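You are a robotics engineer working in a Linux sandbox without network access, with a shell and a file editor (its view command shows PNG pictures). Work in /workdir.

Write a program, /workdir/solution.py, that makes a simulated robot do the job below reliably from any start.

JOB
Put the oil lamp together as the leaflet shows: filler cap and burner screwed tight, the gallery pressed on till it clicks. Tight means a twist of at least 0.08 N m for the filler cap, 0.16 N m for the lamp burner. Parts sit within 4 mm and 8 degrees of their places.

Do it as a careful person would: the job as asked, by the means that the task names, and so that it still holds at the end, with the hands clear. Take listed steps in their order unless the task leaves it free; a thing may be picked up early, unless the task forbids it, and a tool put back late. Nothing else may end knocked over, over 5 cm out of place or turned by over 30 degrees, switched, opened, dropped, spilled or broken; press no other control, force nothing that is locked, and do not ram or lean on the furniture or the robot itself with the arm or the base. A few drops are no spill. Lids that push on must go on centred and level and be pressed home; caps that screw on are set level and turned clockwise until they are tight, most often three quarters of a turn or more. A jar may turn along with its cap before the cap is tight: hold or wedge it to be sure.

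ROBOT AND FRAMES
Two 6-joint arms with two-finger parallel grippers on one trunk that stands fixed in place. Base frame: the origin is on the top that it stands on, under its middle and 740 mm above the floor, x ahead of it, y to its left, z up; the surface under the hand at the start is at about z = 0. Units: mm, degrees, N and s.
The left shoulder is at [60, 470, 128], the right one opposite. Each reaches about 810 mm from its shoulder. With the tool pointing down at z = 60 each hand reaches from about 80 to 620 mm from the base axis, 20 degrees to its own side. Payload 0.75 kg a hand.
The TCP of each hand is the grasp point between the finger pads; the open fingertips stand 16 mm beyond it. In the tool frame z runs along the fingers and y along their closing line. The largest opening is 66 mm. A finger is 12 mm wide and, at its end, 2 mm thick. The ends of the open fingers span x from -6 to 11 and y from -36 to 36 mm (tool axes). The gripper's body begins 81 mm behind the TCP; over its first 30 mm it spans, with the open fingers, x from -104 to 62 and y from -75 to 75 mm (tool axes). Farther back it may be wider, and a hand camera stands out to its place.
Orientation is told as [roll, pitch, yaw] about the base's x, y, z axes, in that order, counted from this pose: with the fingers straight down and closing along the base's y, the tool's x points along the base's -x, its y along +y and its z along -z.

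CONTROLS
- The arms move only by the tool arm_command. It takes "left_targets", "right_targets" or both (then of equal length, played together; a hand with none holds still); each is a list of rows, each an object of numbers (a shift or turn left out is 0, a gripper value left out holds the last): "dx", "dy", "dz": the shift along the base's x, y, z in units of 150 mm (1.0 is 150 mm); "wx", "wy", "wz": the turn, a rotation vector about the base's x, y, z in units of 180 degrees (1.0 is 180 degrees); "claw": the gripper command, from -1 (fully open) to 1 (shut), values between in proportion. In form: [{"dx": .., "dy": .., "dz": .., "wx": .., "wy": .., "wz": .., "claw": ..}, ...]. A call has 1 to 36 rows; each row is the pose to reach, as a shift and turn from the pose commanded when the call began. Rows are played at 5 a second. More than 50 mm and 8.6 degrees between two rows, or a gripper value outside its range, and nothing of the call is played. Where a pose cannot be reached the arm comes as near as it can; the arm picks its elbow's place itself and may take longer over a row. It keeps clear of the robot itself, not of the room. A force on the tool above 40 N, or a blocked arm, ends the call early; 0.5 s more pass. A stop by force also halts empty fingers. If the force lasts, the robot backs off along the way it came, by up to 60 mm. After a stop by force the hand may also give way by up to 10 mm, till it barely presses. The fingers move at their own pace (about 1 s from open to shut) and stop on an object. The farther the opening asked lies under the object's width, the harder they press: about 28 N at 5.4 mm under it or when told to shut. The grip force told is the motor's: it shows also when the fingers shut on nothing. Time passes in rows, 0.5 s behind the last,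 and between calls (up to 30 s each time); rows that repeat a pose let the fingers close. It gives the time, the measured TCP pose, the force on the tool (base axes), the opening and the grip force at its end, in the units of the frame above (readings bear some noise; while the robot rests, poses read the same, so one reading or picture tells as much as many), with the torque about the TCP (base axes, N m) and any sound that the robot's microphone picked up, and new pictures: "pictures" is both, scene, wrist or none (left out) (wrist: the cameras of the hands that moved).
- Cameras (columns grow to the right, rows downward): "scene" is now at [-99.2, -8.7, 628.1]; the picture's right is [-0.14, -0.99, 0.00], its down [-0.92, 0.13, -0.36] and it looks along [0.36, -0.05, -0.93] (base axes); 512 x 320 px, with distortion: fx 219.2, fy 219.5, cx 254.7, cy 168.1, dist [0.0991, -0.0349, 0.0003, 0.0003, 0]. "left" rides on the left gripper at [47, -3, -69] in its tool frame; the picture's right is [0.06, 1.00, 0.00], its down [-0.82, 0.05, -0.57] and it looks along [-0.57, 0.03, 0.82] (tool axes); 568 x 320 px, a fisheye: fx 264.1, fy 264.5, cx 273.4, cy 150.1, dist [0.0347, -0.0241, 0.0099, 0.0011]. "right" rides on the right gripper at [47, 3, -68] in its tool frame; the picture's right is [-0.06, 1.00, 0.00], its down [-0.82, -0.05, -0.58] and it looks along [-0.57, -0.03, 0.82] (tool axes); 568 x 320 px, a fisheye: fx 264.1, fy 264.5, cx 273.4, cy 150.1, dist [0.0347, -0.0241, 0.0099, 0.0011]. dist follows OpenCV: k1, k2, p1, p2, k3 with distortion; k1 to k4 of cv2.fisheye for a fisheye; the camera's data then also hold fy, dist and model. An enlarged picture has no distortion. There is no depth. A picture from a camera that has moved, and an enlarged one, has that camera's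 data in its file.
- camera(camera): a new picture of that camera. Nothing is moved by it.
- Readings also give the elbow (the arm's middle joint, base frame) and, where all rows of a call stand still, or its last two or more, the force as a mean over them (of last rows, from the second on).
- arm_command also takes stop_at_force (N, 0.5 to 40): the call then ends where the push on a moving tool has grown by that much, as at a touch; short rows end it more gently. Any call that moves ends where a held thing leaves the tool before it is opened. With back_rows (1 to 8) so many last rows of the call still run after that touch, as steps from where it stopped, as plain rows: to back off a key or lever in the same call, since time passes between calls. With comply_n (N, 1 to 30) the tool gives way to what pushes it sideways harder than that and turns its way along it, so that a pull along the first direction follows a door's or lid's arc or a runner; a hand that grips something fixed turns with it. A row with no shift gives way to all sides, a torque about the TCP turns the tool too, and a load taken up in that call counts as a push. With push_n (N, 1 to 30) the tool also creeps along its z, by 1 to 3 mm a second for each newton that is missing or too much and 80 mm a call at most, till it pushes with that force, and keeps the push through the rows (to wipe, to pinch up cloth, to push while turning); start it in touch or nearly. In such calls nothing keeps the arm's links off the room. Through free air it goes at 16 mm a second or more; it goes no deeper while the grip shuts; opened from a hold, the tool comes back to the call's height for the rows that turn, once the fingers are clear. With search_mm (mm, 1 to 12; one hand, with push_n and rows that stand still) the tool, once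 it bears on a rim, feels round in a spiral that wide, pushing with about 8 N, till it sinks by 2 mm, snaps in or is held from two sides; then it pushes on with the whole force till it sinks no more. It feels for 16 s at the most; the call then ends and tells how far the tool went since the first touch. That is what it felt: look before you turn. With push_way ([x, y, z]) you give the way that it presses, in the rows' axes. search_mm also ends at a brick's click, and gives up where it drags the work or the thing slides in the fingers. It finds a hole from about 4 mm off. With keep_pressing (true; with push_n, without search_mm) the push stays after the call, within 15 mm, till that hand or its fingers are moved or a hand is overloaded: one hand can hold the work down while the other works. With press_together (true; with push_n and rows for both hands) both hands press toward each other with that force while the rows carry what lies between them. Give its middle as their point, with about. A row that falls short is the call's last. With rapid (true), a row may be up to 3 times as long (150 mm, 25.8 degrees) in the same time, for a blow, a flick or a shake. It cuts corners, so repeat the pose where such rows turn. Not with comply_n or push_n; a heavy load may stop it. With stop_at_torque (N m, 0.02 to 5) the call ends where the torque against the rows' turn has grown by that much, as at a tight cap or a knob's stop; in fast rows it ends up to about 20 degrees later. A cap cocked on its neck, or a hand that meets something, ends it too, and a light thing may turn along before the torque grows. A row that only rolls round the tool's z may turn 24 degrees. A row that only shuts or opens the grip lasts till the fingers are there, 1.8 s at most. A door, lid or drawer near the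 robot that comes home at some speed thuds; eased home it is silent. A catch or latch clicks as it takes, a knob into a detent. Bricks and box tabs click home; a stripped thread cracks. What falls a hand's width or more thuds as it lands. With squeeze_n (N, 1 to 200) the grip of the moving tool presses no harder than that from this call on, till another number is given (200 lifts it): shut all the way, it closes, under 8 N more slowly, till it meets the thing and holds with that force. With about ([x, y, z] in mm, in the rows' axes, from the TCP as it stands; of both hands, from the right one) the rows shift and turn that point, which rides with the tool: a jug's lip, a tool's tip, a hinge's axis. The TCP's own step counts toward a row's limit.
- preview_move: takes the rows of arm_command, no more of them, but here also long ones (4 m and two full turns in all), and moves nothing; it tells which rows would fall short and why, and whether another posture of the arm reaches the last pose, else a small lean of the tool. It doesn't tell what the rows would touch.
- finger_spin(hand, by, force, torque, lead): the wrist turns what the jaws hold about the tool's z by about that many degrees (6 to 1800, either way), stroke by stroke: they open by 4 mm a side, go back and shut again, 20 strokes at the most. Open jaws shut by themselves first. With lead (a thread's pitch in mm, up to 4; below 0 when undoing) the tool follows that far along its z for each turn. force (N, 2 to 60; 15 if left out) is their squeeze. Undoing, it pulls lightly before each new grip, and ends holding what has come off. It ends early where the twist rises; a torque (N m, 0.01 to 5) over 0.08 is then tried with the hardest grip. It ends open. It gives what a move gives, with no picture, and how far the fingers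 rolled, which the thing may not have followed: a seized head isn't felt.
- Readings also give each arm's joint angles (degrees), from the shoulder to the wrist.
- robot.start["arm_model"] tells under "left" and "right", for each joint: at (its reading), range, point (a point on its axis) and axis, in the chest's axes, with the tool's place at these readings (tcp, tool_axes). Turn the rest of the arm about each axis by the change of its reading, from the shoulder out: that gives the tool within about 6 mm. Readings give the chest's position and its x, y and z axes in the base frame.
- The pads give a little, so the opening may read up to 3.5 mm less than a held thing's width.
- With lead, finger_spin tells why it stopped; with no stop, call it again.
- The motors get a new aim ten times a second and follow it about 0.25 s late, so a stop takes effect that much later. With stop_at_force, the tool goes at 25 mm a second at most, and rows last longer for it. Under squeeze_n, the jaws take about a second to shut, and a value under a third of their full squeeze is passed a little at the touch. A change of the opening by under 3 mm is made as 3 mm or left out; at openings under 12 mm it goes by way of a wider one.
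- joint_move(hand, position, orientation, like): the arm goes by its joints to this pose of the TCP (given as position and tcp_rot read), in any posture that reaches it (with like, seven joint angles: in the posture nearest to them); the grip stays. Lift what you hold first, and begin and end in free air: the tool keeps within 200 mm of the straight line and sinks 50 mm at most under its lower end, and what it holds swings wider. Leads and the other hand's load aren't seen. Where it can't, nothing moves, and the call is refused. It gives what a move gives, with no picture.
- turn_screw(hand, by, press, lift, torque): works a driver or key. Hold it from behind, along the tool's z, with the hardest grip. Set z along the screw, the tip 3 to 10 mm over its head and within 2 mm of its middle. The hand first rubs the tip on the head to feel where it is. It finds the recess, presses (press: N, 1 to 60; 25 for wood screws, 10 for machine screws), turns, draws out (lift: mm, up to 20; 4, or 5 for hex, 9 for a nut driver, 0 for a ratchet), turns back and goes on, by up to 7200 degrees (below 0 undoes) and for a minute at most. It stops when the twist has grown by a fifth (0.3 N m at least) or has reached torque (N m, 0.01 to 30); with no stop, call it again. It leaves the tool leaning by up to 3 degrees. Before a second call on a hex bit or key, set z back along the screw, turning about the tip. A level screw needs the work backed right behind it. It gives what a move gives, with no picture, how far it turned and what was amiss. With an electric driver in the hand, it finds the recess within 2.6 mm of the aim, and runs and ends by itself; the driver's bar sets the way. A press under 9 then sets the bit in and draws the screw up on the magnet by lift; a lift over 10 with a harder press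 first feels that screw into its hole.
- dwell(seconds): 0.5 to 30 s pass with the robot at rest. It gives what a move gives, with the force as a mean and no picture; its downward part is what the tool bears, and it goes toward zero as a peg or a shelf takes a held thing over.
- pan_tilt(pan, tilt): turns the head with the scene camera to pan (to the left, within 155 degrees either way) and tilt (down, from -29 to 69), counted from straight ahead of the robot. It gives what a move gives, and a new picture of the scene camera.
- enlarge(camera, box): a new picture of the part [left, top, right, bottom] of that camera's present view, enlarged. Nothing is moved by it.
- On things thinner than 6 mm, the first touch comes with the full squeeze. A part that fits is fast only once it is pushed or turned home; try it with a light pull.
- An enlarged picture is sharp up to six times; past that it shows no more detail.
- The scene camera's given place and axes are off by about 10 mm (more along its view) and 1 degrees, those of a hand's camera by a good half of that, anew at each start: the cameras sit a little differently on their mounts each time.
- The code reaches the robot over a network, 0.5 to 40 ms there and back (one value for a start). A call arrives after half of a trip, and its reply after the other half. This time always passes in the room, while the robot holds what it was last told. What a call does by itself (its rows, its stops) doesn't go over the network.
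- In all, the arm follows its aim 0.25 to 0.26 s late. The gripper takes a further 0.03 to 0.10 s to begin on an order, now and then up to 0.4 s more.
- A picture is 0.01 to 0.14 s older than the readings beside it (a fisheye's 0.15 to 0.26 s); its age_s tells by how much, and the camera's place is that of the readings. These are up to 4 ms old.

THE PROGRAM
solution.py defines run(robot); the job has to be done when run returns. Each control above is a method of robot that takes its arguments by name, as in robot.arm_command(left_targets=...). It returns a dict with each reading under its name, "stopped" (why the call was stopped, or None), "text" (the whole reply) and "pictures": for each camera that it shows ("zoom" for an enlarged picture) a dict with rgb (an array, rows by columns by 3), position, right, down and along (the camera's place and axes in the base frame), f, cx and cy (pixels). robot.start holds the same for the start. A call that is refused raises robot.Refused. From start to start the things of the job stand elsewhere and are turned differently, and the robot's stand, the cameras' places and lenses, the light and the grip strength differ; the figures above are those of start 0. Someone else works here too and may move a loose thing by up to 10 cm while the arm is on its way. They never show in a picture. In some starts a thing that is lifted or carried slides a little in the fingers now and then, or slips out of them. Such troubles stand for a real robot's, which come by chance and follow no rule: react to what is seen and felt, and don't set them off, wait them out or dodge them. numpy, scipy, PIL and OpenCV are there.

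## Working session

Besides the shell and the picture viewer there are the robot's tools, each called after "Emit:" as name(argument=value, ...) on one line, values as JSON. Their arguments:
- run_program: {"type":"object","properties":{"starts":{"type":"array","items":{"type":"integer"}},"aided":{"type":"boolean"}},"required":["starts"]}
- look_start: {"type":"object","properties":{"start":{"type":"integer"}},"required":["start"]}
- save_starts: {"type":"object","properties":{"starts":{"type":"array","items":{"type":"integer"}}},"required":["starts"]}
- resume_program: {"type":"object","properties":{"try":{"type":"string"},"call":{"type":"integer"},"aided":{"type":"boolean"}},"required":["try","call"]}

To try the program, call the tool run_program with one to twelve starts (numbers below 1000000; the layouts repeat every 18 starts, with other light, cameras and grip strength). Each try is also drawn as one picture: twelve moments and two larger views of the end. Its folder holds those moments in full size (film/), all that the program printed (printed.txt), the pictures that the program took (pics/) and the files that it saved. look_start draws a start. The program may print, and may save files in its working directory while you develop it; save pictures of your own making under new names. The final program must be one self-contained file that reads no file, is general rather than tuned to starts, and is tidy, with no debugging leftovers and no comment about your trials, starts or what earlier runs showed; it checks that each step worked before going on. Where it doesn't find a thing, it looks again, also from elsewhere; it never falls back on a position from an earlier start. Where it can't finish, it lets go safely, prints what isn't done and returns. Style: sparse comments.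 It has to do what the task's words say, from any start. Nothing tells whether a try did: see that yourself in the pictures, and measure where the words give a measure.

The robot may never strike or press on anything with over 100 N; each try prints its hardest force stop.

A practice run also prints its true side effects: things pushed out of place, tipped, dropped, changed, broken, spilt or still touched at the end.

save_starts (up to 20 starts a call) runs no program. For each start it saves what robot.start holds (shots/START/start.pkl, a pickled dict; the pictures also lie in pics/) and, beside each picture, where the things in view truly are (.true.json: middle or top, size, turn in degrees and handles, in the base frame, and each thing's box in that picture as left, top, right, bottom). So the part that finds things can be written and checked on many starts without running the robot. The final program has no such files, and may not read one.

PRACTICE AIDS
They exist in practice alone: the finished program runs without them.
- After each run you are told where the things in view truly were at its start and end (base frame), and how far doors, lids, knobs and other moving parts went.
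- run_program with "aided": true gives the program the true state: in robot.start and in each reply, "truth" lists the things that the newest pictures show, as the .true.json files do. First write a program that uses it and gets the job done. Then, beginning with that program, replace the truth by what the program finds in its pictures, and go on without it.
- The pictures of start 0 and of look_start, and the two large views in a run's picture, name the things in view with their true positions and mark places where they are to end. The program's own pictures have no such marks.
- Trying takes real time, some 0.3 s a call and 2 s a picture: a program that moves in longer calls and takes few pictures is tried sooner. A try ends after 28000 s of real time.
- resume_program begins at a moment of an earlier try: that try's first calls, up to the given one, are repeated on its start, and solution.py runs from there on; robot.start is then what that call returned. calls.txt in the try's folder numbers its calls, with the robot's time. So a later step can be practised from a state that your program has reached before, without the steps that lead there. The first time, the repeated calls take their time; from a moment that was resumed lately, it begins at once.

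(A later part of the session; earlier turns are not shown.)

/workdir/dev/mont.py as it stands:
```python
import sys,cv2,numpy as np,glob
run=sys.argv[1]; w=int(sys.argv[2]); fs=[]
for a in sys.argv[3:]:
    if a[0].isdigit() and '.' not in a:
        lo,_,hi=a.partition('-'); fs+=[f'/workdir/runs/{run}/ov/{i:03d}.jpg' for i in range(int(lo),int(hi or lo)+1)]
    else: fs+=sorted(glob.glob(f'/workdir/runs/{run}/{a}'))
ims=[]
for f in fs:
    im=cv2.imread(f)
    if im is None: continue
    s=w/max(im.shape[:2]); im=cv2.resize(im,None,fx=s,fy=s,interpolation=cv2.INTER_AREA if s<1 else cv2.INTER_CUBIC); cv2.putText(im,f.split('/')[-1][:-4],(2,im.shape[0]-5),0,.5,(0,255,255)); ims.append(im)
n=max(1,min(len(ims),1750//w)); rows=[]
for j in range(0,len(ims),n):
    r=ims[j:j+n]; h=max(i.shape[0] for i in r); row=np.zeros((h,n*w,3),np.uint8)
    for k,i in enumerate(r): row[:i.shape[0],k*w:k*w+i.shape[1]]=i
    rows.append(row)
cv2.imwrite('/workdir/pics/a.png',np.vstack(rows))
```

Emit:
resume_program(try="029_start0", call=320, aided=true)

```text
start 0: the program ran to its end; ended at 693 s after 246 calls; force stops 0; side effects: none; picture: runs/032_start0/film.png
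truly, at the start (base frame, mm): iron lamp stand middle [244.0, -6.0, 13.0], turned -98.0 degrees; brass lamp font middle [114.0, 200.0, 30.0], turned -25.0 degrees; shade ring middle [308.0, 244.0, 6.0], turned -100.0 degrees; round wick middle [99.0, -141.0, 13.0], turned -26.0 degrees; flame spreader middle [379.0, -199.0, 16.0], turned 174.0 degrees; glass chimney middle [92.0, -231.0, 75.0], turned -21.0 degrees; green lamp shade middle [352.0, -330.0, 44.0], turned 121.0 degrees; filler cap middle [367.0, -88.0, 8.0], turned 21.0 degrees; lamp burner middle [235.0, -176.0, 14.0], turned 160.0 degrees; chimney gallery middle [212.0, -393.0, 14.0], turned -97.0 degrees; drilled block middle [383.0, 80.0, 10.0], turned -90.0 degrees; oil lamp leaflet middle [554.0, 183.0, 133.0], turned -94.0 degrees
truly, at the end (base frame, mm): iron lamp stand middle [244.0, -6.0, 13.0], turned -98.0 degrees; brass lamp font middle [244.0, -5.0, 40.0], turned -13.0 degrees; shade ring middle [243.0, -5.0, 92.0], turned -178.0 degrees; round wick middle [244.0, -5.0, 119.0], turned -84.0 degrees; flame spreader middle [243.0, -6.0, 128.0], turned -171.0 degrees; glass chimney middle [92.0, -231.0, 75.0], turned -21.0 degrees; green lamp shade middle [325.0, -389.0, 44.0], turned 121.0 degrees; filler cap middle [292.0, -17.0, 62.0], turned 24.0 degrees; lamp burner middle [237.0, -3.0, 96.0], turned -111.0 degrees; chimney gallery middle [212.0, -393.0, 14.0], turned -97.0 degrees; drilled block middle [383.0, 80.0, 10.0], turned -90.0 degrees; oil lamp leaflet middle [554.0, 183.0, 133.0], turned -94.0 degrees
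   >> 392 arm_command stopped in row 20 (right hand): the torque grew by the amount asked; the commanded pose is now the measured one
The burner bore a twist of 0.20 N m.
The burner bore a twist of 0.27 N m.
   truth burner [237.0, -2.0, 96.0] yaw -111.0 tilt 0 [62.0, 130.0] est [243.   -4.8  95.5] tilt 0.0
   truth font [244.0, -4.0, 40.0] yaw -13.0 tilt 0 [10.0, 70.0] est [243.2  -4.7  40.5] tilt 0.1
CHECKPOINT burner call 426 time 525.3
ring left tilt 0 open 40.8
[453] ring lined True gap [ 2.2 31.8  0.7] truth [245.0, -4.0, 124.0] 0 [117.0, 131.0] seat [243.5  -5.   85.7]
CHECKPOINT ring_over call 453 time 571.0
[472]  [243.   -4.8 103.5] tilt 0.4 F [ 2.2 -2.9 12.4] T [0.36, 0.11, 0.04] o 40.8 27.7
[474] ring down gap [ 2.  -0.7  0.1] truth [243.0, -5.0, 92.0] 0 [86.0, 98.0] seat [244.9  -6.2  86. ]
[478] ring free 67s gap [0.2 0.2 0.2] truth [243.0, -5.0, 92.0] 0 [86.0, 98.0] seat [243.8  -5.4  86. ]
CHECKPOINT ring call 478 time 590.0
wick right tilt 0 open 21.3
[501] wick lined True gap [ 2.5 40.   1.1] truth [243.0, -3.0, 158.0] 0 [145.0, 171.0] seat [243.3  -5.9 105.5]
CHECKPOINT wick_over call 501 time 625.6
[519]  [243.5  -7.  143.6] tilt 0.8 F [0.6 3.  2.6] T [-0.18, 0.07, -0.01] o 21.3 28.5
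[521] wick down gap [ 0.6 14.9  1.4] truth [244.0, -6.0, 133.0] 1 [120.0, 146.0] seat [243.3  -6.1 105.5]
[525] wick free 54s gap [ 0.4 11.4  0.2] truth [244.0, -5.0, 119.0] 0 [106.0, 132.0] seat [243.2  -5.5 105.5]
CHECKPOINT wick call 525 time 643.6
spreader right tilt 0 open 16.2
[551] spreader lined True gap [ 1.8 28.6  0.7] truth [245.0, -6.0, 157.0] 0 [141.0, 174.0] seat [243.6  -5.9 112.1]
CHECKPOINT spreader_over call 551 time 680.0
[560]  [243.5  -6.  165. ] tilt 2.5 F [2.7 5.8 2. ] T [-0.04, -0.03, -0.03] o 16.2 27.9
[562] spreader down gap [ 0.8 17.8  0.9] truth [244.0, -5.0, 146.0] 1 [130.0, 163.0] seat [243.7  -6.1 112.1]
[566] spreader free 55s gap [ 0.  17.8  0. ] truth [243.0, -6.0, 128.0] 0 [112.0, 145.0] seat [243.4  -5.6 112.1]
CHECKPOINT spreader call 566 time 692.0
```

```bash
cd /workdir; head -12 runs/032_start0/printed.txt; python3 dev/mont.py 032_start0 250 59-120
```

```text
   >> 392 arm_command stopped in row 20 (right hand): the torque grew by the amount asked; the commanded pose is now the measured one
The burner bore a twist of 0.20 N m.
The burner bore a twist of 0.27 N m.
   truth burner [237.0, -2.0, 96.0] yaw -111.0 tilt 0 [62.0, 130.0] est [243.   -4.8  95.5] tilt 0.0
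   truth font [244.0, -4.0, 40.0] yaw -13.0 tilt 0 [10.0, 70.0] est [243.2  -4.7  40.5] tilt 0.1
CHECKPOINT burner call 426 time 525.3
ring left tilt 0 open 40.8
[453] ring lined True gap [ 2.2 31.8  0.7] truth [245.0, -4.0, 124.0] 0 [117.0, 131.0] seat [243.5  -5.   85.7]
CHECKPOINT ring_over call 453 time 571.0
[472]  [243.   -4.8 103.5] tilt 0.4 F [ 2.2 -2.9 12.4] T [0.36, 0.11, 0.04] o 40.8 27.7
[474] ring down gap [ 2.  -0.7  0.1] truth [243.0, -5.0, 92.0] 0 [86.0, 98.0] seat [244.9  -6.2  86. ]
[478] ring free 67s gap [0.2 0.2 0.2] truth [243.0, -5.0, 92.0] 0 [86.0, 98.0] seat [243.8  -5.4  86. ][ WARN:0@0.286] global loadsave.cpp:275 findDecoder imread_('/workdir/runs/032_start0/ov/086.jpg'): can't open/read file: check file path/integrity
[ WARN:0@0.286] global loadsave.cpp:275 findDecoder imread_('/workdir/runs/032_start0/ov/087.jpg'): can't open/read file: check file path/integrity
[ WARN:0@0.286] global loadsave.cpp:275 findDecoder imread_('/workdir/runs/032_start0/ov/088.jpg'): can't open/read file: check file path/integrity
[ WARN:0@0.286] global loadsave.cpp:275 findDecoder imread_('/workdir/runs/032_start0/ov/089.jpg'): can't open/read file: check file path/integrity
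[ WARN:0@0.286] global loadsave.cpp:275 findDecoder imread_('/workdir/runs/032_start0/ov/090.jpg'): can't open/read file: check file path/integrity
[ WARN:0@0.286] global loadsave.cpp:275 findDecoder imread_('/workdir/runs/032_start0/ov/091.jpg'): can't open/read file: check file path/integrity
[ WARN:0@0.286] global loadsave.cpp:275 findDecoder imread_('/workdir/runs/032_start0/ov/092.jpg'): can't open/read file: check file path/integrity
[ WARN:0@0.286] global loadsave.cpp:275 findDecoder imread_('/workdir/runs/032_start0/ov/093.jpg'): can't open/read file: check file path/integrity
[ WARN:0@0.286] global loadsave.cpp:275 findDecoder imread_('/workdir/runs/032_start0/ov/094.jpg'): can't open/read file: check file path/integrity
[ WARN:0@0.286] global loadsave.cpp:275 findDecoder imread_('/workdir/runs/032_start0/ov/095.jpg'): can't open/read file: check file path/integrity
[ WARN:0@0.286] global loadsave.cpp:275 findDecoder imread_('/workdir/runs/032_start0/ov/096.jpg'): can't open/read file: check file path/integrity
[ WARN:0@0.286] global loadsave.cpp:275 findDecoder imread_('/workdir/runs/032_start0/ov/097.jpg'): can't open/read file: check file path/integrity
[ WARN:0@0.286] global loadsave.cpp:275 findDecoder imread_('/workdir/runs/032_start0/ov/098.jpg'): can't open/read file: check file path/integrity
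[ WARN:0@0.286] global loadsave.cpp:275 findDecoder imread_('/workdir/runs/032_start0/ov/099.jpg'): can't open/read file: check file path/integrity
[ WARN:0@0.286] global loadsave.cpp:275 findDecoder imread_('/workdir/runs/032_start0/ov/100.jpg'): can't open/read file: check file path/integrity
[ WARN:0@0.286] global loadsave.cpp:275 findDecoder imread_('/workdir/runs/032_start0/ov/101.jpg'): can't open/read file: check file path/integrity
[ WARN:0@0.286] global loadsave.cpp:275 findDecoder imread_('/workdir/runs/032_start0/ov/102.jpg'): can't open/read file: check file path/integrity
[ WARN:0@0.286] global loadsave.cpp:275 findDecoder imread_('/workdir/runs/032_start0/ov/103.jpg'): can't open/read file: check file path/integrity
[ WARN:0@0.286] global loadsave.cpp:275 findDecoder imread_('/workdir/runs/032_start0/ov/104.jpg'): can't open/read file: check file path/integrity
[ WARN:0@0.286] global loadsave.cpp:275 findDecoder imread_('/workdir/runs/032_start0/ov/105.jpg'): can't open/read file: check file path/integrity
[ WARN:0@0.286] global loadsave.cpp:275 findDecoder imread_('/workdir/runs/032_start0/ov/106.jpg'): can't open/read file: check file path/integrity
[ WARN:0@0.286] global loadsave.cpp:275 findDecoder imread_('/workdir/runs/032_start0/ov/107.jpg'): can't open/read file: check file path/integrity
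[ WARN:0@0.286] global loadsave.cpp:275 findDecoder imread_('/workdir/runs/032_start0/ov/108.jpg'): can't open/read file: check file path/integrity
[ WARN:0@0.286] global loadsave.cpp:275 findDecoder imread_('/workdir/runs/032_start0/ov/109.jpg'): can't open/read file: check file path/integrity
[ WARN:0@0.286] global loadsave.cpp:275 findDecoder imread_('/workdir/runs/032_start0/ov/110.jpg'): can't open/read file: check file path/integrity
[ WARN:0@0.286] global loadsave.cpp:275 findDecoder imread_('/workdir/runs/032_start0/ov/111.jpg'): can't open/read file: check file path/integrity
[ WARN:0@0.286] global loadsave.cpp:275 findDecoder imread_('/workdir/runs/032_start0/ov/112.jpg'): can't open/read file: check file path/integrity
[ WARN:0@0.286] global loadsave.cpp:275 findDecoder imread_('/workdir/runs/032_start0/ov/113.jpg'): can't open/read file: check file path/integrity
[ WARN:0@0.286] global loadsave.cpp:275 findDecoder imread_('/workdir/runs/032_start0/ov/114.jpg'): can't open/read file: check file path/integrity
[ WARN:0@0.286] global loadsave.cpp:275 findDecoder imread_('/workdir/runs/032_start0/ov/115.jpg'): can't open/read file: check file path/integrity
[ WARN:0@0.286] global loadsave.cpp:275 findDecoder imread_('/workdir/runs/032_start0/ov/116.jpg'): can't open/read file: check file path/integrity
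[ WARN:0@0.286] global loadsave.cpp:275 findDecoder imread_('/workdir/runs/032_start0/ov/117.jpg'): can't open/read file: check file path/integrity
[ WARN:0@0.286] global loadsave.cpp:275 findDecoder imread_('/workdir/runs/032_start0/ov/118.jpg'): can't open/read file: check file path/integrity
[ WARN:0@0.286] global loadsave.cpp:275 findDecoder imread_('/workdir/runs/032_start0/ov/119.jpg'): can't open/read file: check file path/integrity
[ WARN:0@0.286] global loadsave.cpp:275 findDecoder imread_('/workdir/runs/032_start0/ov/120.jpg'): can't open/read file: check file path/integrity
```

View /workdir/pics/a.png

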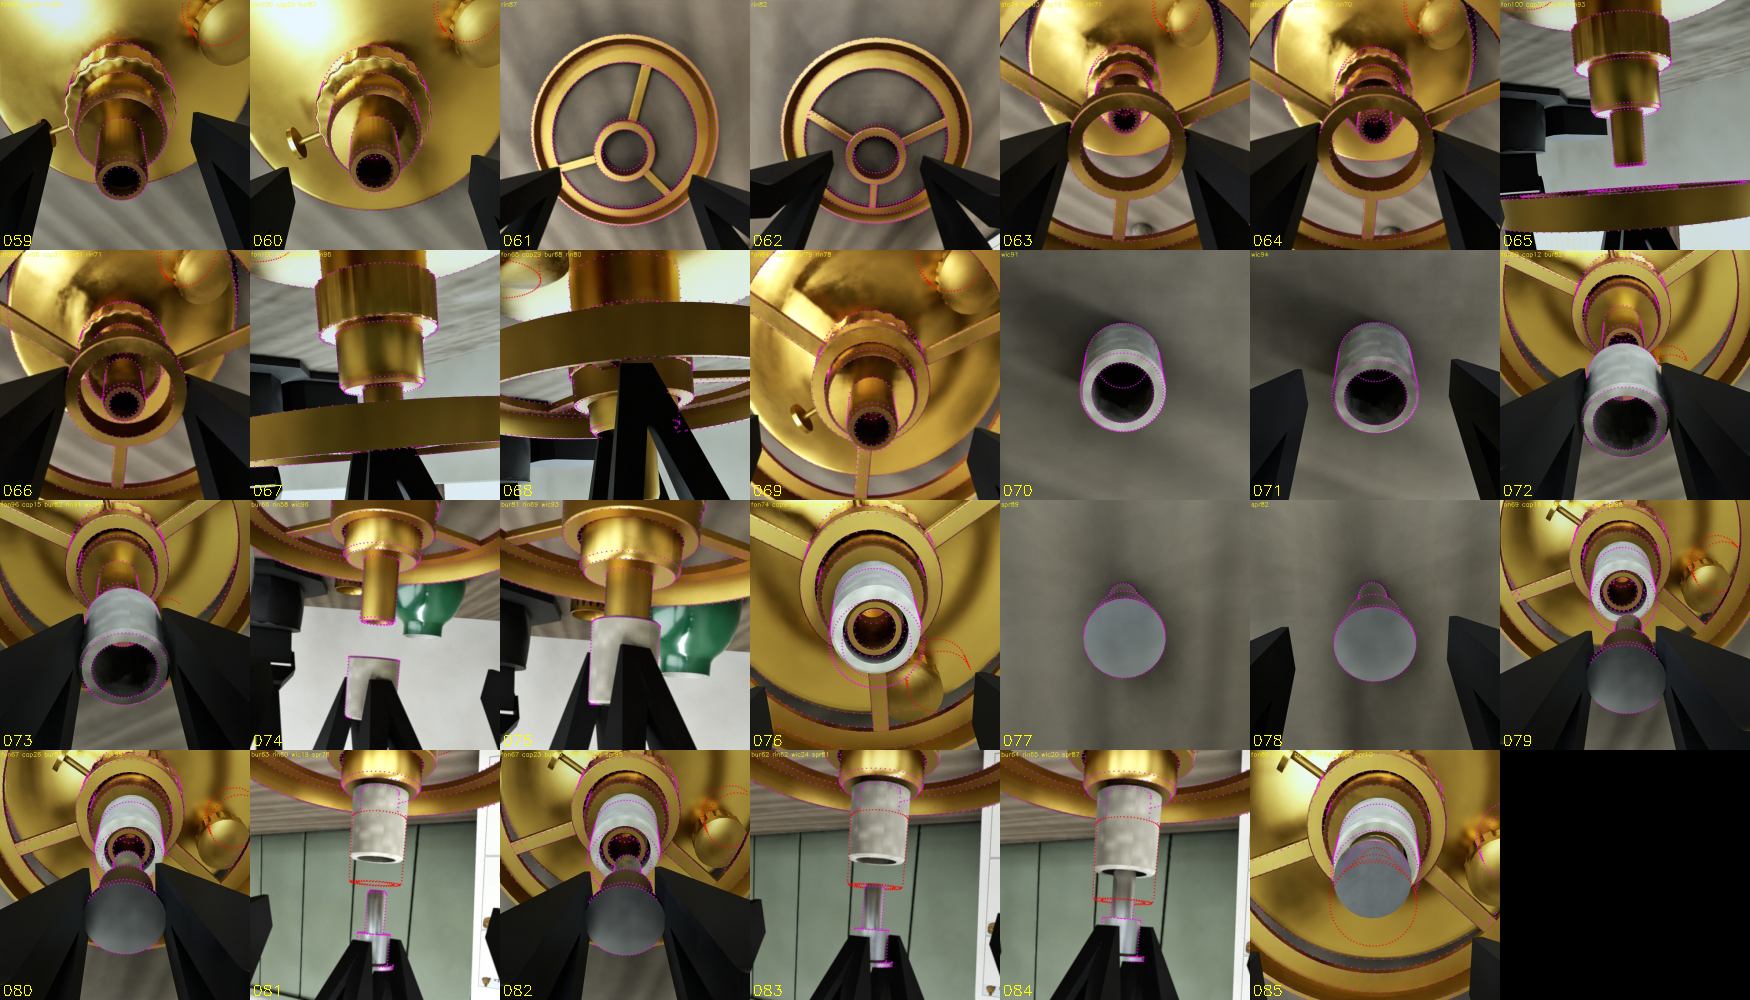

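```bash
cd /workdir && ls && wc -l src/* dev/*.py
```

```text
build.py
dev
pics
runs
shots
solution.py
src
start0
tab.py
    83 src/10_geom.py
   194 src/20_arm.py
   153 src/30_vision.py
    58 src/35_parts.py
   269 src/40_belief.py
   169 src/50_room.py
   193 src/60_hands.py
   197 src/70_moves.py
   144 src/75_fit.py
    12 dev/an1.py
    22 dev/an10.py
    10 dev/an11.py
    11 dev/an12.py
    11 dev/an13.py
    17 dev/an2.py
     7 dev/an3.py
    50 dev/an4.py
    66 dev/an5.py
    36 dev/an6.py
    13 dev/an7.py
    11 dev/an8.py
    22 dev/an9.py
    88 dev/base.py
    77 dev/fitlib.py
    72 dev/harness.py
  1460 dev/lib.py
    17 dev/mont.py
    14 dev/off.py
    11 dev/prof.py
    42 dev/steps.py
    23 dev/t1.py
  3552 total
```

```bash
cd /workdir && cat src/10_geom.py src/20_arm.py
```

```text
from collections import namedtuple
from itertools import islice

import cv2
import numpy as np
from scipy.spatial.transform import Rotation

X, Y, Z = np.eye(3)
DOWN = np.diag([-1.0, 1.0, -1.0])


def norm(v):
    return float(np.linalg.norm(v))


def unit(v):
    v = np.asarray(v, float)
    return v / np.maximum(np.linalg.norm(v, axis=-1, keepdims=True), 1e-9)


def wrap(a):
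    return (np.asarray(a) + 180.0) % 360.0 - 180.0


def rot(v):
    """Matrix of a rotation vector given in degrees."""
    return cv2.Rodrigues(np.radians(np.asarray(v, float)))[0]


def unrot(R):
    return np.degrees(Rotation.from_matrix(R).as_rotvec())


def angle(a, b):
    return float(np.degrees(np.arctan2(norm(np.cross(a, b)), np.dot(a, b))))


def bearing(v):
    return float(np.degrees(np.arctan2(v[1], v[0])))


def heading(a):
    return np.array([np.cos(np.radians(a)), np.sin(np.radians(a)), 0.0])


def swing(a, b):
    """The shortest rotation that takes direction a to direction b."""
    axis = np.cross(a, b)
    if norm(axis) < 1e-9:
        axis = np.cross(a, X if abs(unit(a)[0]) < 0.9 else Y)
    return rot(unit(axis) * angle(a, b))


class Pose:
    def __init__(self, p=(0, 0, 0), R=None):
        self.p = np.array(p, float)
        self.R = np.eye(3) if R is None else np.array(R, float)

    def __matmul__(self, other):
        if isinstance(other, Pose):
            return Pose(self.p + self.R @ other.p, self.R @ other.R)
        return np.asarray(other, float) @ self.R.T + self.p

    @property
    def inv(self):
        return Pose(-self.R.T @ self.p, self.R.T)

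    @property
    def axis(self):
        return self.R[:, 2]

    def shifted(self, d):
        return Pose(self.p + d, self.R)

    def turned(self, R, about):
        return Pose(about + R @ (self.p - about), R @ self.R)

    def nudged(self, d):
        """Shift by d[:3] and turn by d[3:], both in the parent's axes."""
        return Pose(self.p + d[:3], rot(d[3:]) @ self.R)

    def offset_to(self, other):
        return np.r_[other.p - self.p, unrot(other.R @ self.R.T)]


# ---------------------------------------------------------------- arms

SIDES = {"left": 1, "right": -1}
OTHER = {"left": "right", "right": "left"}
UPPER = np.array([60.0, 0.0, 300.0])
FOREARM, HAND = 300.0, 200.0
LIMITS = np.array([[-150, 150], [-60, 70], [13, 172], [-175, 175], [12, 126], [-175, 175]], float)
FULL_OPEN = 66.0


def about(axis, degrees):
    """Rotations about one coordinate axis, for any number of angles."""
    a = np.radians(degrees)
    i, j = (axis + 1) % 3, (axis + 2) % 3
    R = np.zeros(np.shape(a) + (3, 3))
    R[..., axis, axis] = 1
    R[..., i, i] = R[..., j, j] = np.cos(a)
    R[..., j, i] = np.sin(a)
    R[..., i, j] = -np.sin(a)
    return R


def links(side, q):
    """TCP, tool axes, joint points and joint axes, from the shoulder."""
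    q = np.moveaxis(np.asarray(q, float), -1, 0)
    waist = about(2, -side * q[0])
    elbow = waist @ about(1, q[1]) @ UPPER
    fore = waist @ about(1, q[1] + q[2]) @ about(2, -side * q[3])
    wrist = elbow + FOREARM * fore[..., 2]
    R = fore @ about(1, q[4]) @ about(2, -side * q[5])
    points = np.stack([0 * elbow, 0 * elbow, elbow, wrist, wrist, wrist], -2)
    axes = np.stack([-side * waist[..., 2], waist[..., 1], waist[..., 1],
                     -side * fore[..., 2], fore[..., 1], -side * R[..., 2]], -2)
    return wrist + HAND * R[..., 2], R, points, axes


def forward(side, q):
    return Pose(*links(side, q)[:2])


def inverse(side, p, R):
    """Joint angles for TCP poses given from the shoulder; NaN where out of reach."""
    w = p - HAND * R[..., 2]
    waist = np.degrees(np.arctan2(w[..., 1], w[..., 0]))
    upper, crook = norm(UPPER), np.degrees(np.arctan2(UPPER[0], UPPER[2]))
    c = ((w * w).sum(-1) - upper ** 2 - FOREARM ** 2) / (2 * upper * FOREARM)
    bend = np.arccos(np.where(np.abs(c) < 1, c, np.nan))
    lean = np.degrees(np.arctan2(np.hypot(w[..., 0], w[..., 1]), w[..., 2])
                      - np.arctan2(FOREARM * np.sin(bend), upper + FOREARM * c))
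    bend = np.degrees(bend)
    M = np.swapaxes(about(2, waist) @ about(1, lean + bend), -1, -2) @ R
    twist = np.degrees(np.arctan2(M[..., 1, 2], M[..., 0, 2]))
    pitch = np.degrees(np.arccos(np.clip(M[..., 2, 2], -1, 1)))
    roll = np.degrees(np.arctan2(M[..., 2, 1], -M[..., 2, 0]))
    return np.stack([-side * waist, lean - crook, bend + crook, -side * twist, pitch, -side * roll], -1)


def slack(q):
    """Degrees left to the nearest joint limit."""
    return np.nan_to_num(np.minimum(q - LIMITS[:, 0], LIMITS[:, 1] - q).min(-1), nan=-99.0)


class Arm:
    """Plays joint paths as rows, leading each joint by its sag and its friction."""

    def __init__(self, link, name):
        self.link, self.name, self.side = link, name, SIDES[name]
        model = link.state["arm_model"][name]
        self.shoulder = np.array(link.state["chest position"]) + model["point"][1]
        self.load = 0.0
        self.aim = forward(self.side, self.q + self.give(self.q)[0])

    def reading(self, key):
        return np.array(self.link.state[f"{self.name}_{key}"], float)

    @property
    def opening(self):
        return float(self.reading("opening"))

    @property
    def pose(self):
        R = Rotation.from_euler("xyz", self.reading("tcp_rot"), degrees=True).as_matrix()
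        return Pose(self.reading("position"), R @ DOWN)

    @property
    def q(self):
        return self.joints_at(self.pose)

    @property
    def lead(self):
        q = self.q
        return wrap(np.nan_to_num(inverse(self.side, self.aim.p, self.aim.R) - q - self.give(q)[0]))

    def joints_at(self, pose):
        coarse = np.delete(self.reading("joint angles"), 2)
        fine = inverse(self.side, pose.p - self.shoulder, pose.R)
        return fine if np.all(np.abs(fine - coarse) < 3) else coarse

    def give(self, q):
        """Sag and half the friction band of each joint, in degrees."""
        tcp, _, points, axes = links(self.side, q)
        out = np.cross(axes[1], Z)
        elbow, wrist, tip = points[2] @ out, points[3] @ out, tcp @ out
        weight = 0.0098 * self.load
        at_elbow = 0.0115 * (wrist - elbow) + 0.003 * (tip - wrist) + weight * (tip - elbow)
        at_shoulder = at_elbow + (0.0188 + weight) * elbow
        sag = np.array([0, -0.2 * at_shoulder, -0.12 * at_elbow, 0, 0, 0])
        return sag, np.array([0.12, 0.38 + 0.09 * abs(at_shoulder), 0.35, 0.18, 0.22, 0.17])

    def play(self, path, hold=2, opening=None, touching=False, **options):
        """Follow joint angles, one set a row. Returns why it stopped, if it did."""
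        before = last = self.q
        band = self.give(before)[1]
        lead, way, aims = np.clip(self.lead, -band, band), np.zeros(6), []
        for q in path:
            sag, band = self.give(q)
            moving = np.abs(q - last) > 0.04
            way = np.where(moving, np.sign(q - last), way)
            last = np.where(moving, q, last)
            lead = np.where(way != 0, way * band, lead)
            aims.append(q + sag + lead)
        poses = self.spaced([self.aim] + [forward(self.side, a) for a in aims])
        poses += poses[-1:] * hold
        while len(poses) > 1:
            n = 36 if max(norm(poses[0].offset_to(p)[3:]) for p in poses[:37]) < 170 else 18
            stopped = self.send([poses[0].offset_to(p) for p in poses[1:n + 1]], opening, **options)
            if stopped:
                return stopped
            poses = poses[n:]
        if not touching:
            sag, band = self.give(self.q)
            slid = (way != 0) & ((np.abs(self.q - before) > 0.25) | (np.abs(self.q - path[-1]) < 0.05))
            self.aim = forward(self.side, self.q + sag + np.where(slid, way * band, np.clip(self.lead, -band, band)))
        return None

    @staticmethod
    def spaced(poses):
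        out = poses[:1]
        for a, b in zip(poses, poses[1:]):
            d = a.offset_to(b)
            n = int(max(norm(d[:3]) / 49, norm(d[3:]) / 8.4)) + 1
            out += [a.nudged(d * (i + 1) / n) for i in range(n)]
        return out

    def send(self, steps, opening=None, **options):
        rows = [dict(zip(("dx", "dy", "dz", "wx", "wy", "wz"), map(float, np.r_[d[:3] / 150, d[3:] / 180])))
                for d in steps]
        if opening is not None:
            for row in rows:
                row["claw"] = float(np.clip(1 - 2 * opening / FULL_OPEN, -1, 1))
        reply = self.link.call("arm_command", **{f"{self.name}_targets": rows}, **options)
        self.aim = forward(self.side, self.q) if reply["stopped"] else self.aim.nudged(steps[-1])
        return reply["stopped"]

    def settle(self, opening=None, press=0.0, **options):
        """Take the lead off the joints, so that they do not creep on; press is how far down to aim instead."""
        aim = forward(self.side, self.q + self.give(self.q)[0]).shifted(-press * Z)
        poses = self.spaced([self.aim, aim])[1:] + [aim] * (opening is not None)
        return self.send([self.aim.offset_to(pose) for pose in poses], opening, **options)

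    def roll(self, degrees, step, sink=0.0, **options):
        """Turn about the tool's own axis alone; positive is clockwise seen from behind."""
        n = int(np.ceil(abs(degrees) / step))
        whole = np.r_[sink * self.aim.axis, degrees * self.aim.axis]
        return self.send([whole * (i + 1) / n for i in range(n)], **options)

    def paced(self, path, speed=40.0):
        """Resample a dense joint path into rows that start and end gently."""
        path = np.vstack([self.q, path])
        tcp, R = links(self.side, path)[:2]
        cos = (np.einsum("nij,nij->n", R[1:], R[:-1]) - 1) / 2
        cost = np.maximum.reduce([np.linalg.norm(np.diff(tcp, axis=0), axis=1) / speed,
                                  np.degrees(np.arccos(np.clip(cos, -1, 1))) / min(8.0, speed / 3),
                                  np.abs(np.diff(path, axis=0)).max(1) / 12])
        s = np.r_[0, np.cumsum(cost + 1e-9)]
        n = int(np.ceil(s[-1])) + (2 if s[-1] > 0.5 else 0)
        pace = np.minimum(1, 0.35 * np.minimum(np.arange(n) + 1, n - np.arange(n)))
        at = np.cumsum(pace) / pace.sum() * s[-1]
        return np.stack([np.interp(at, s, column) for column in path.T], 1)


class Link:
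    """The robot, and its latest readings."""

    def __init__(self, robot):
        self.robot = robot
        self.state = dict(robot.start)

    def call(self, control, **arguments):
        reply = getattr(self.robot, control)(**arguments)
        self.state.update({k: v for k, v in reply.items() if k != "pictures"})
        return reply
```

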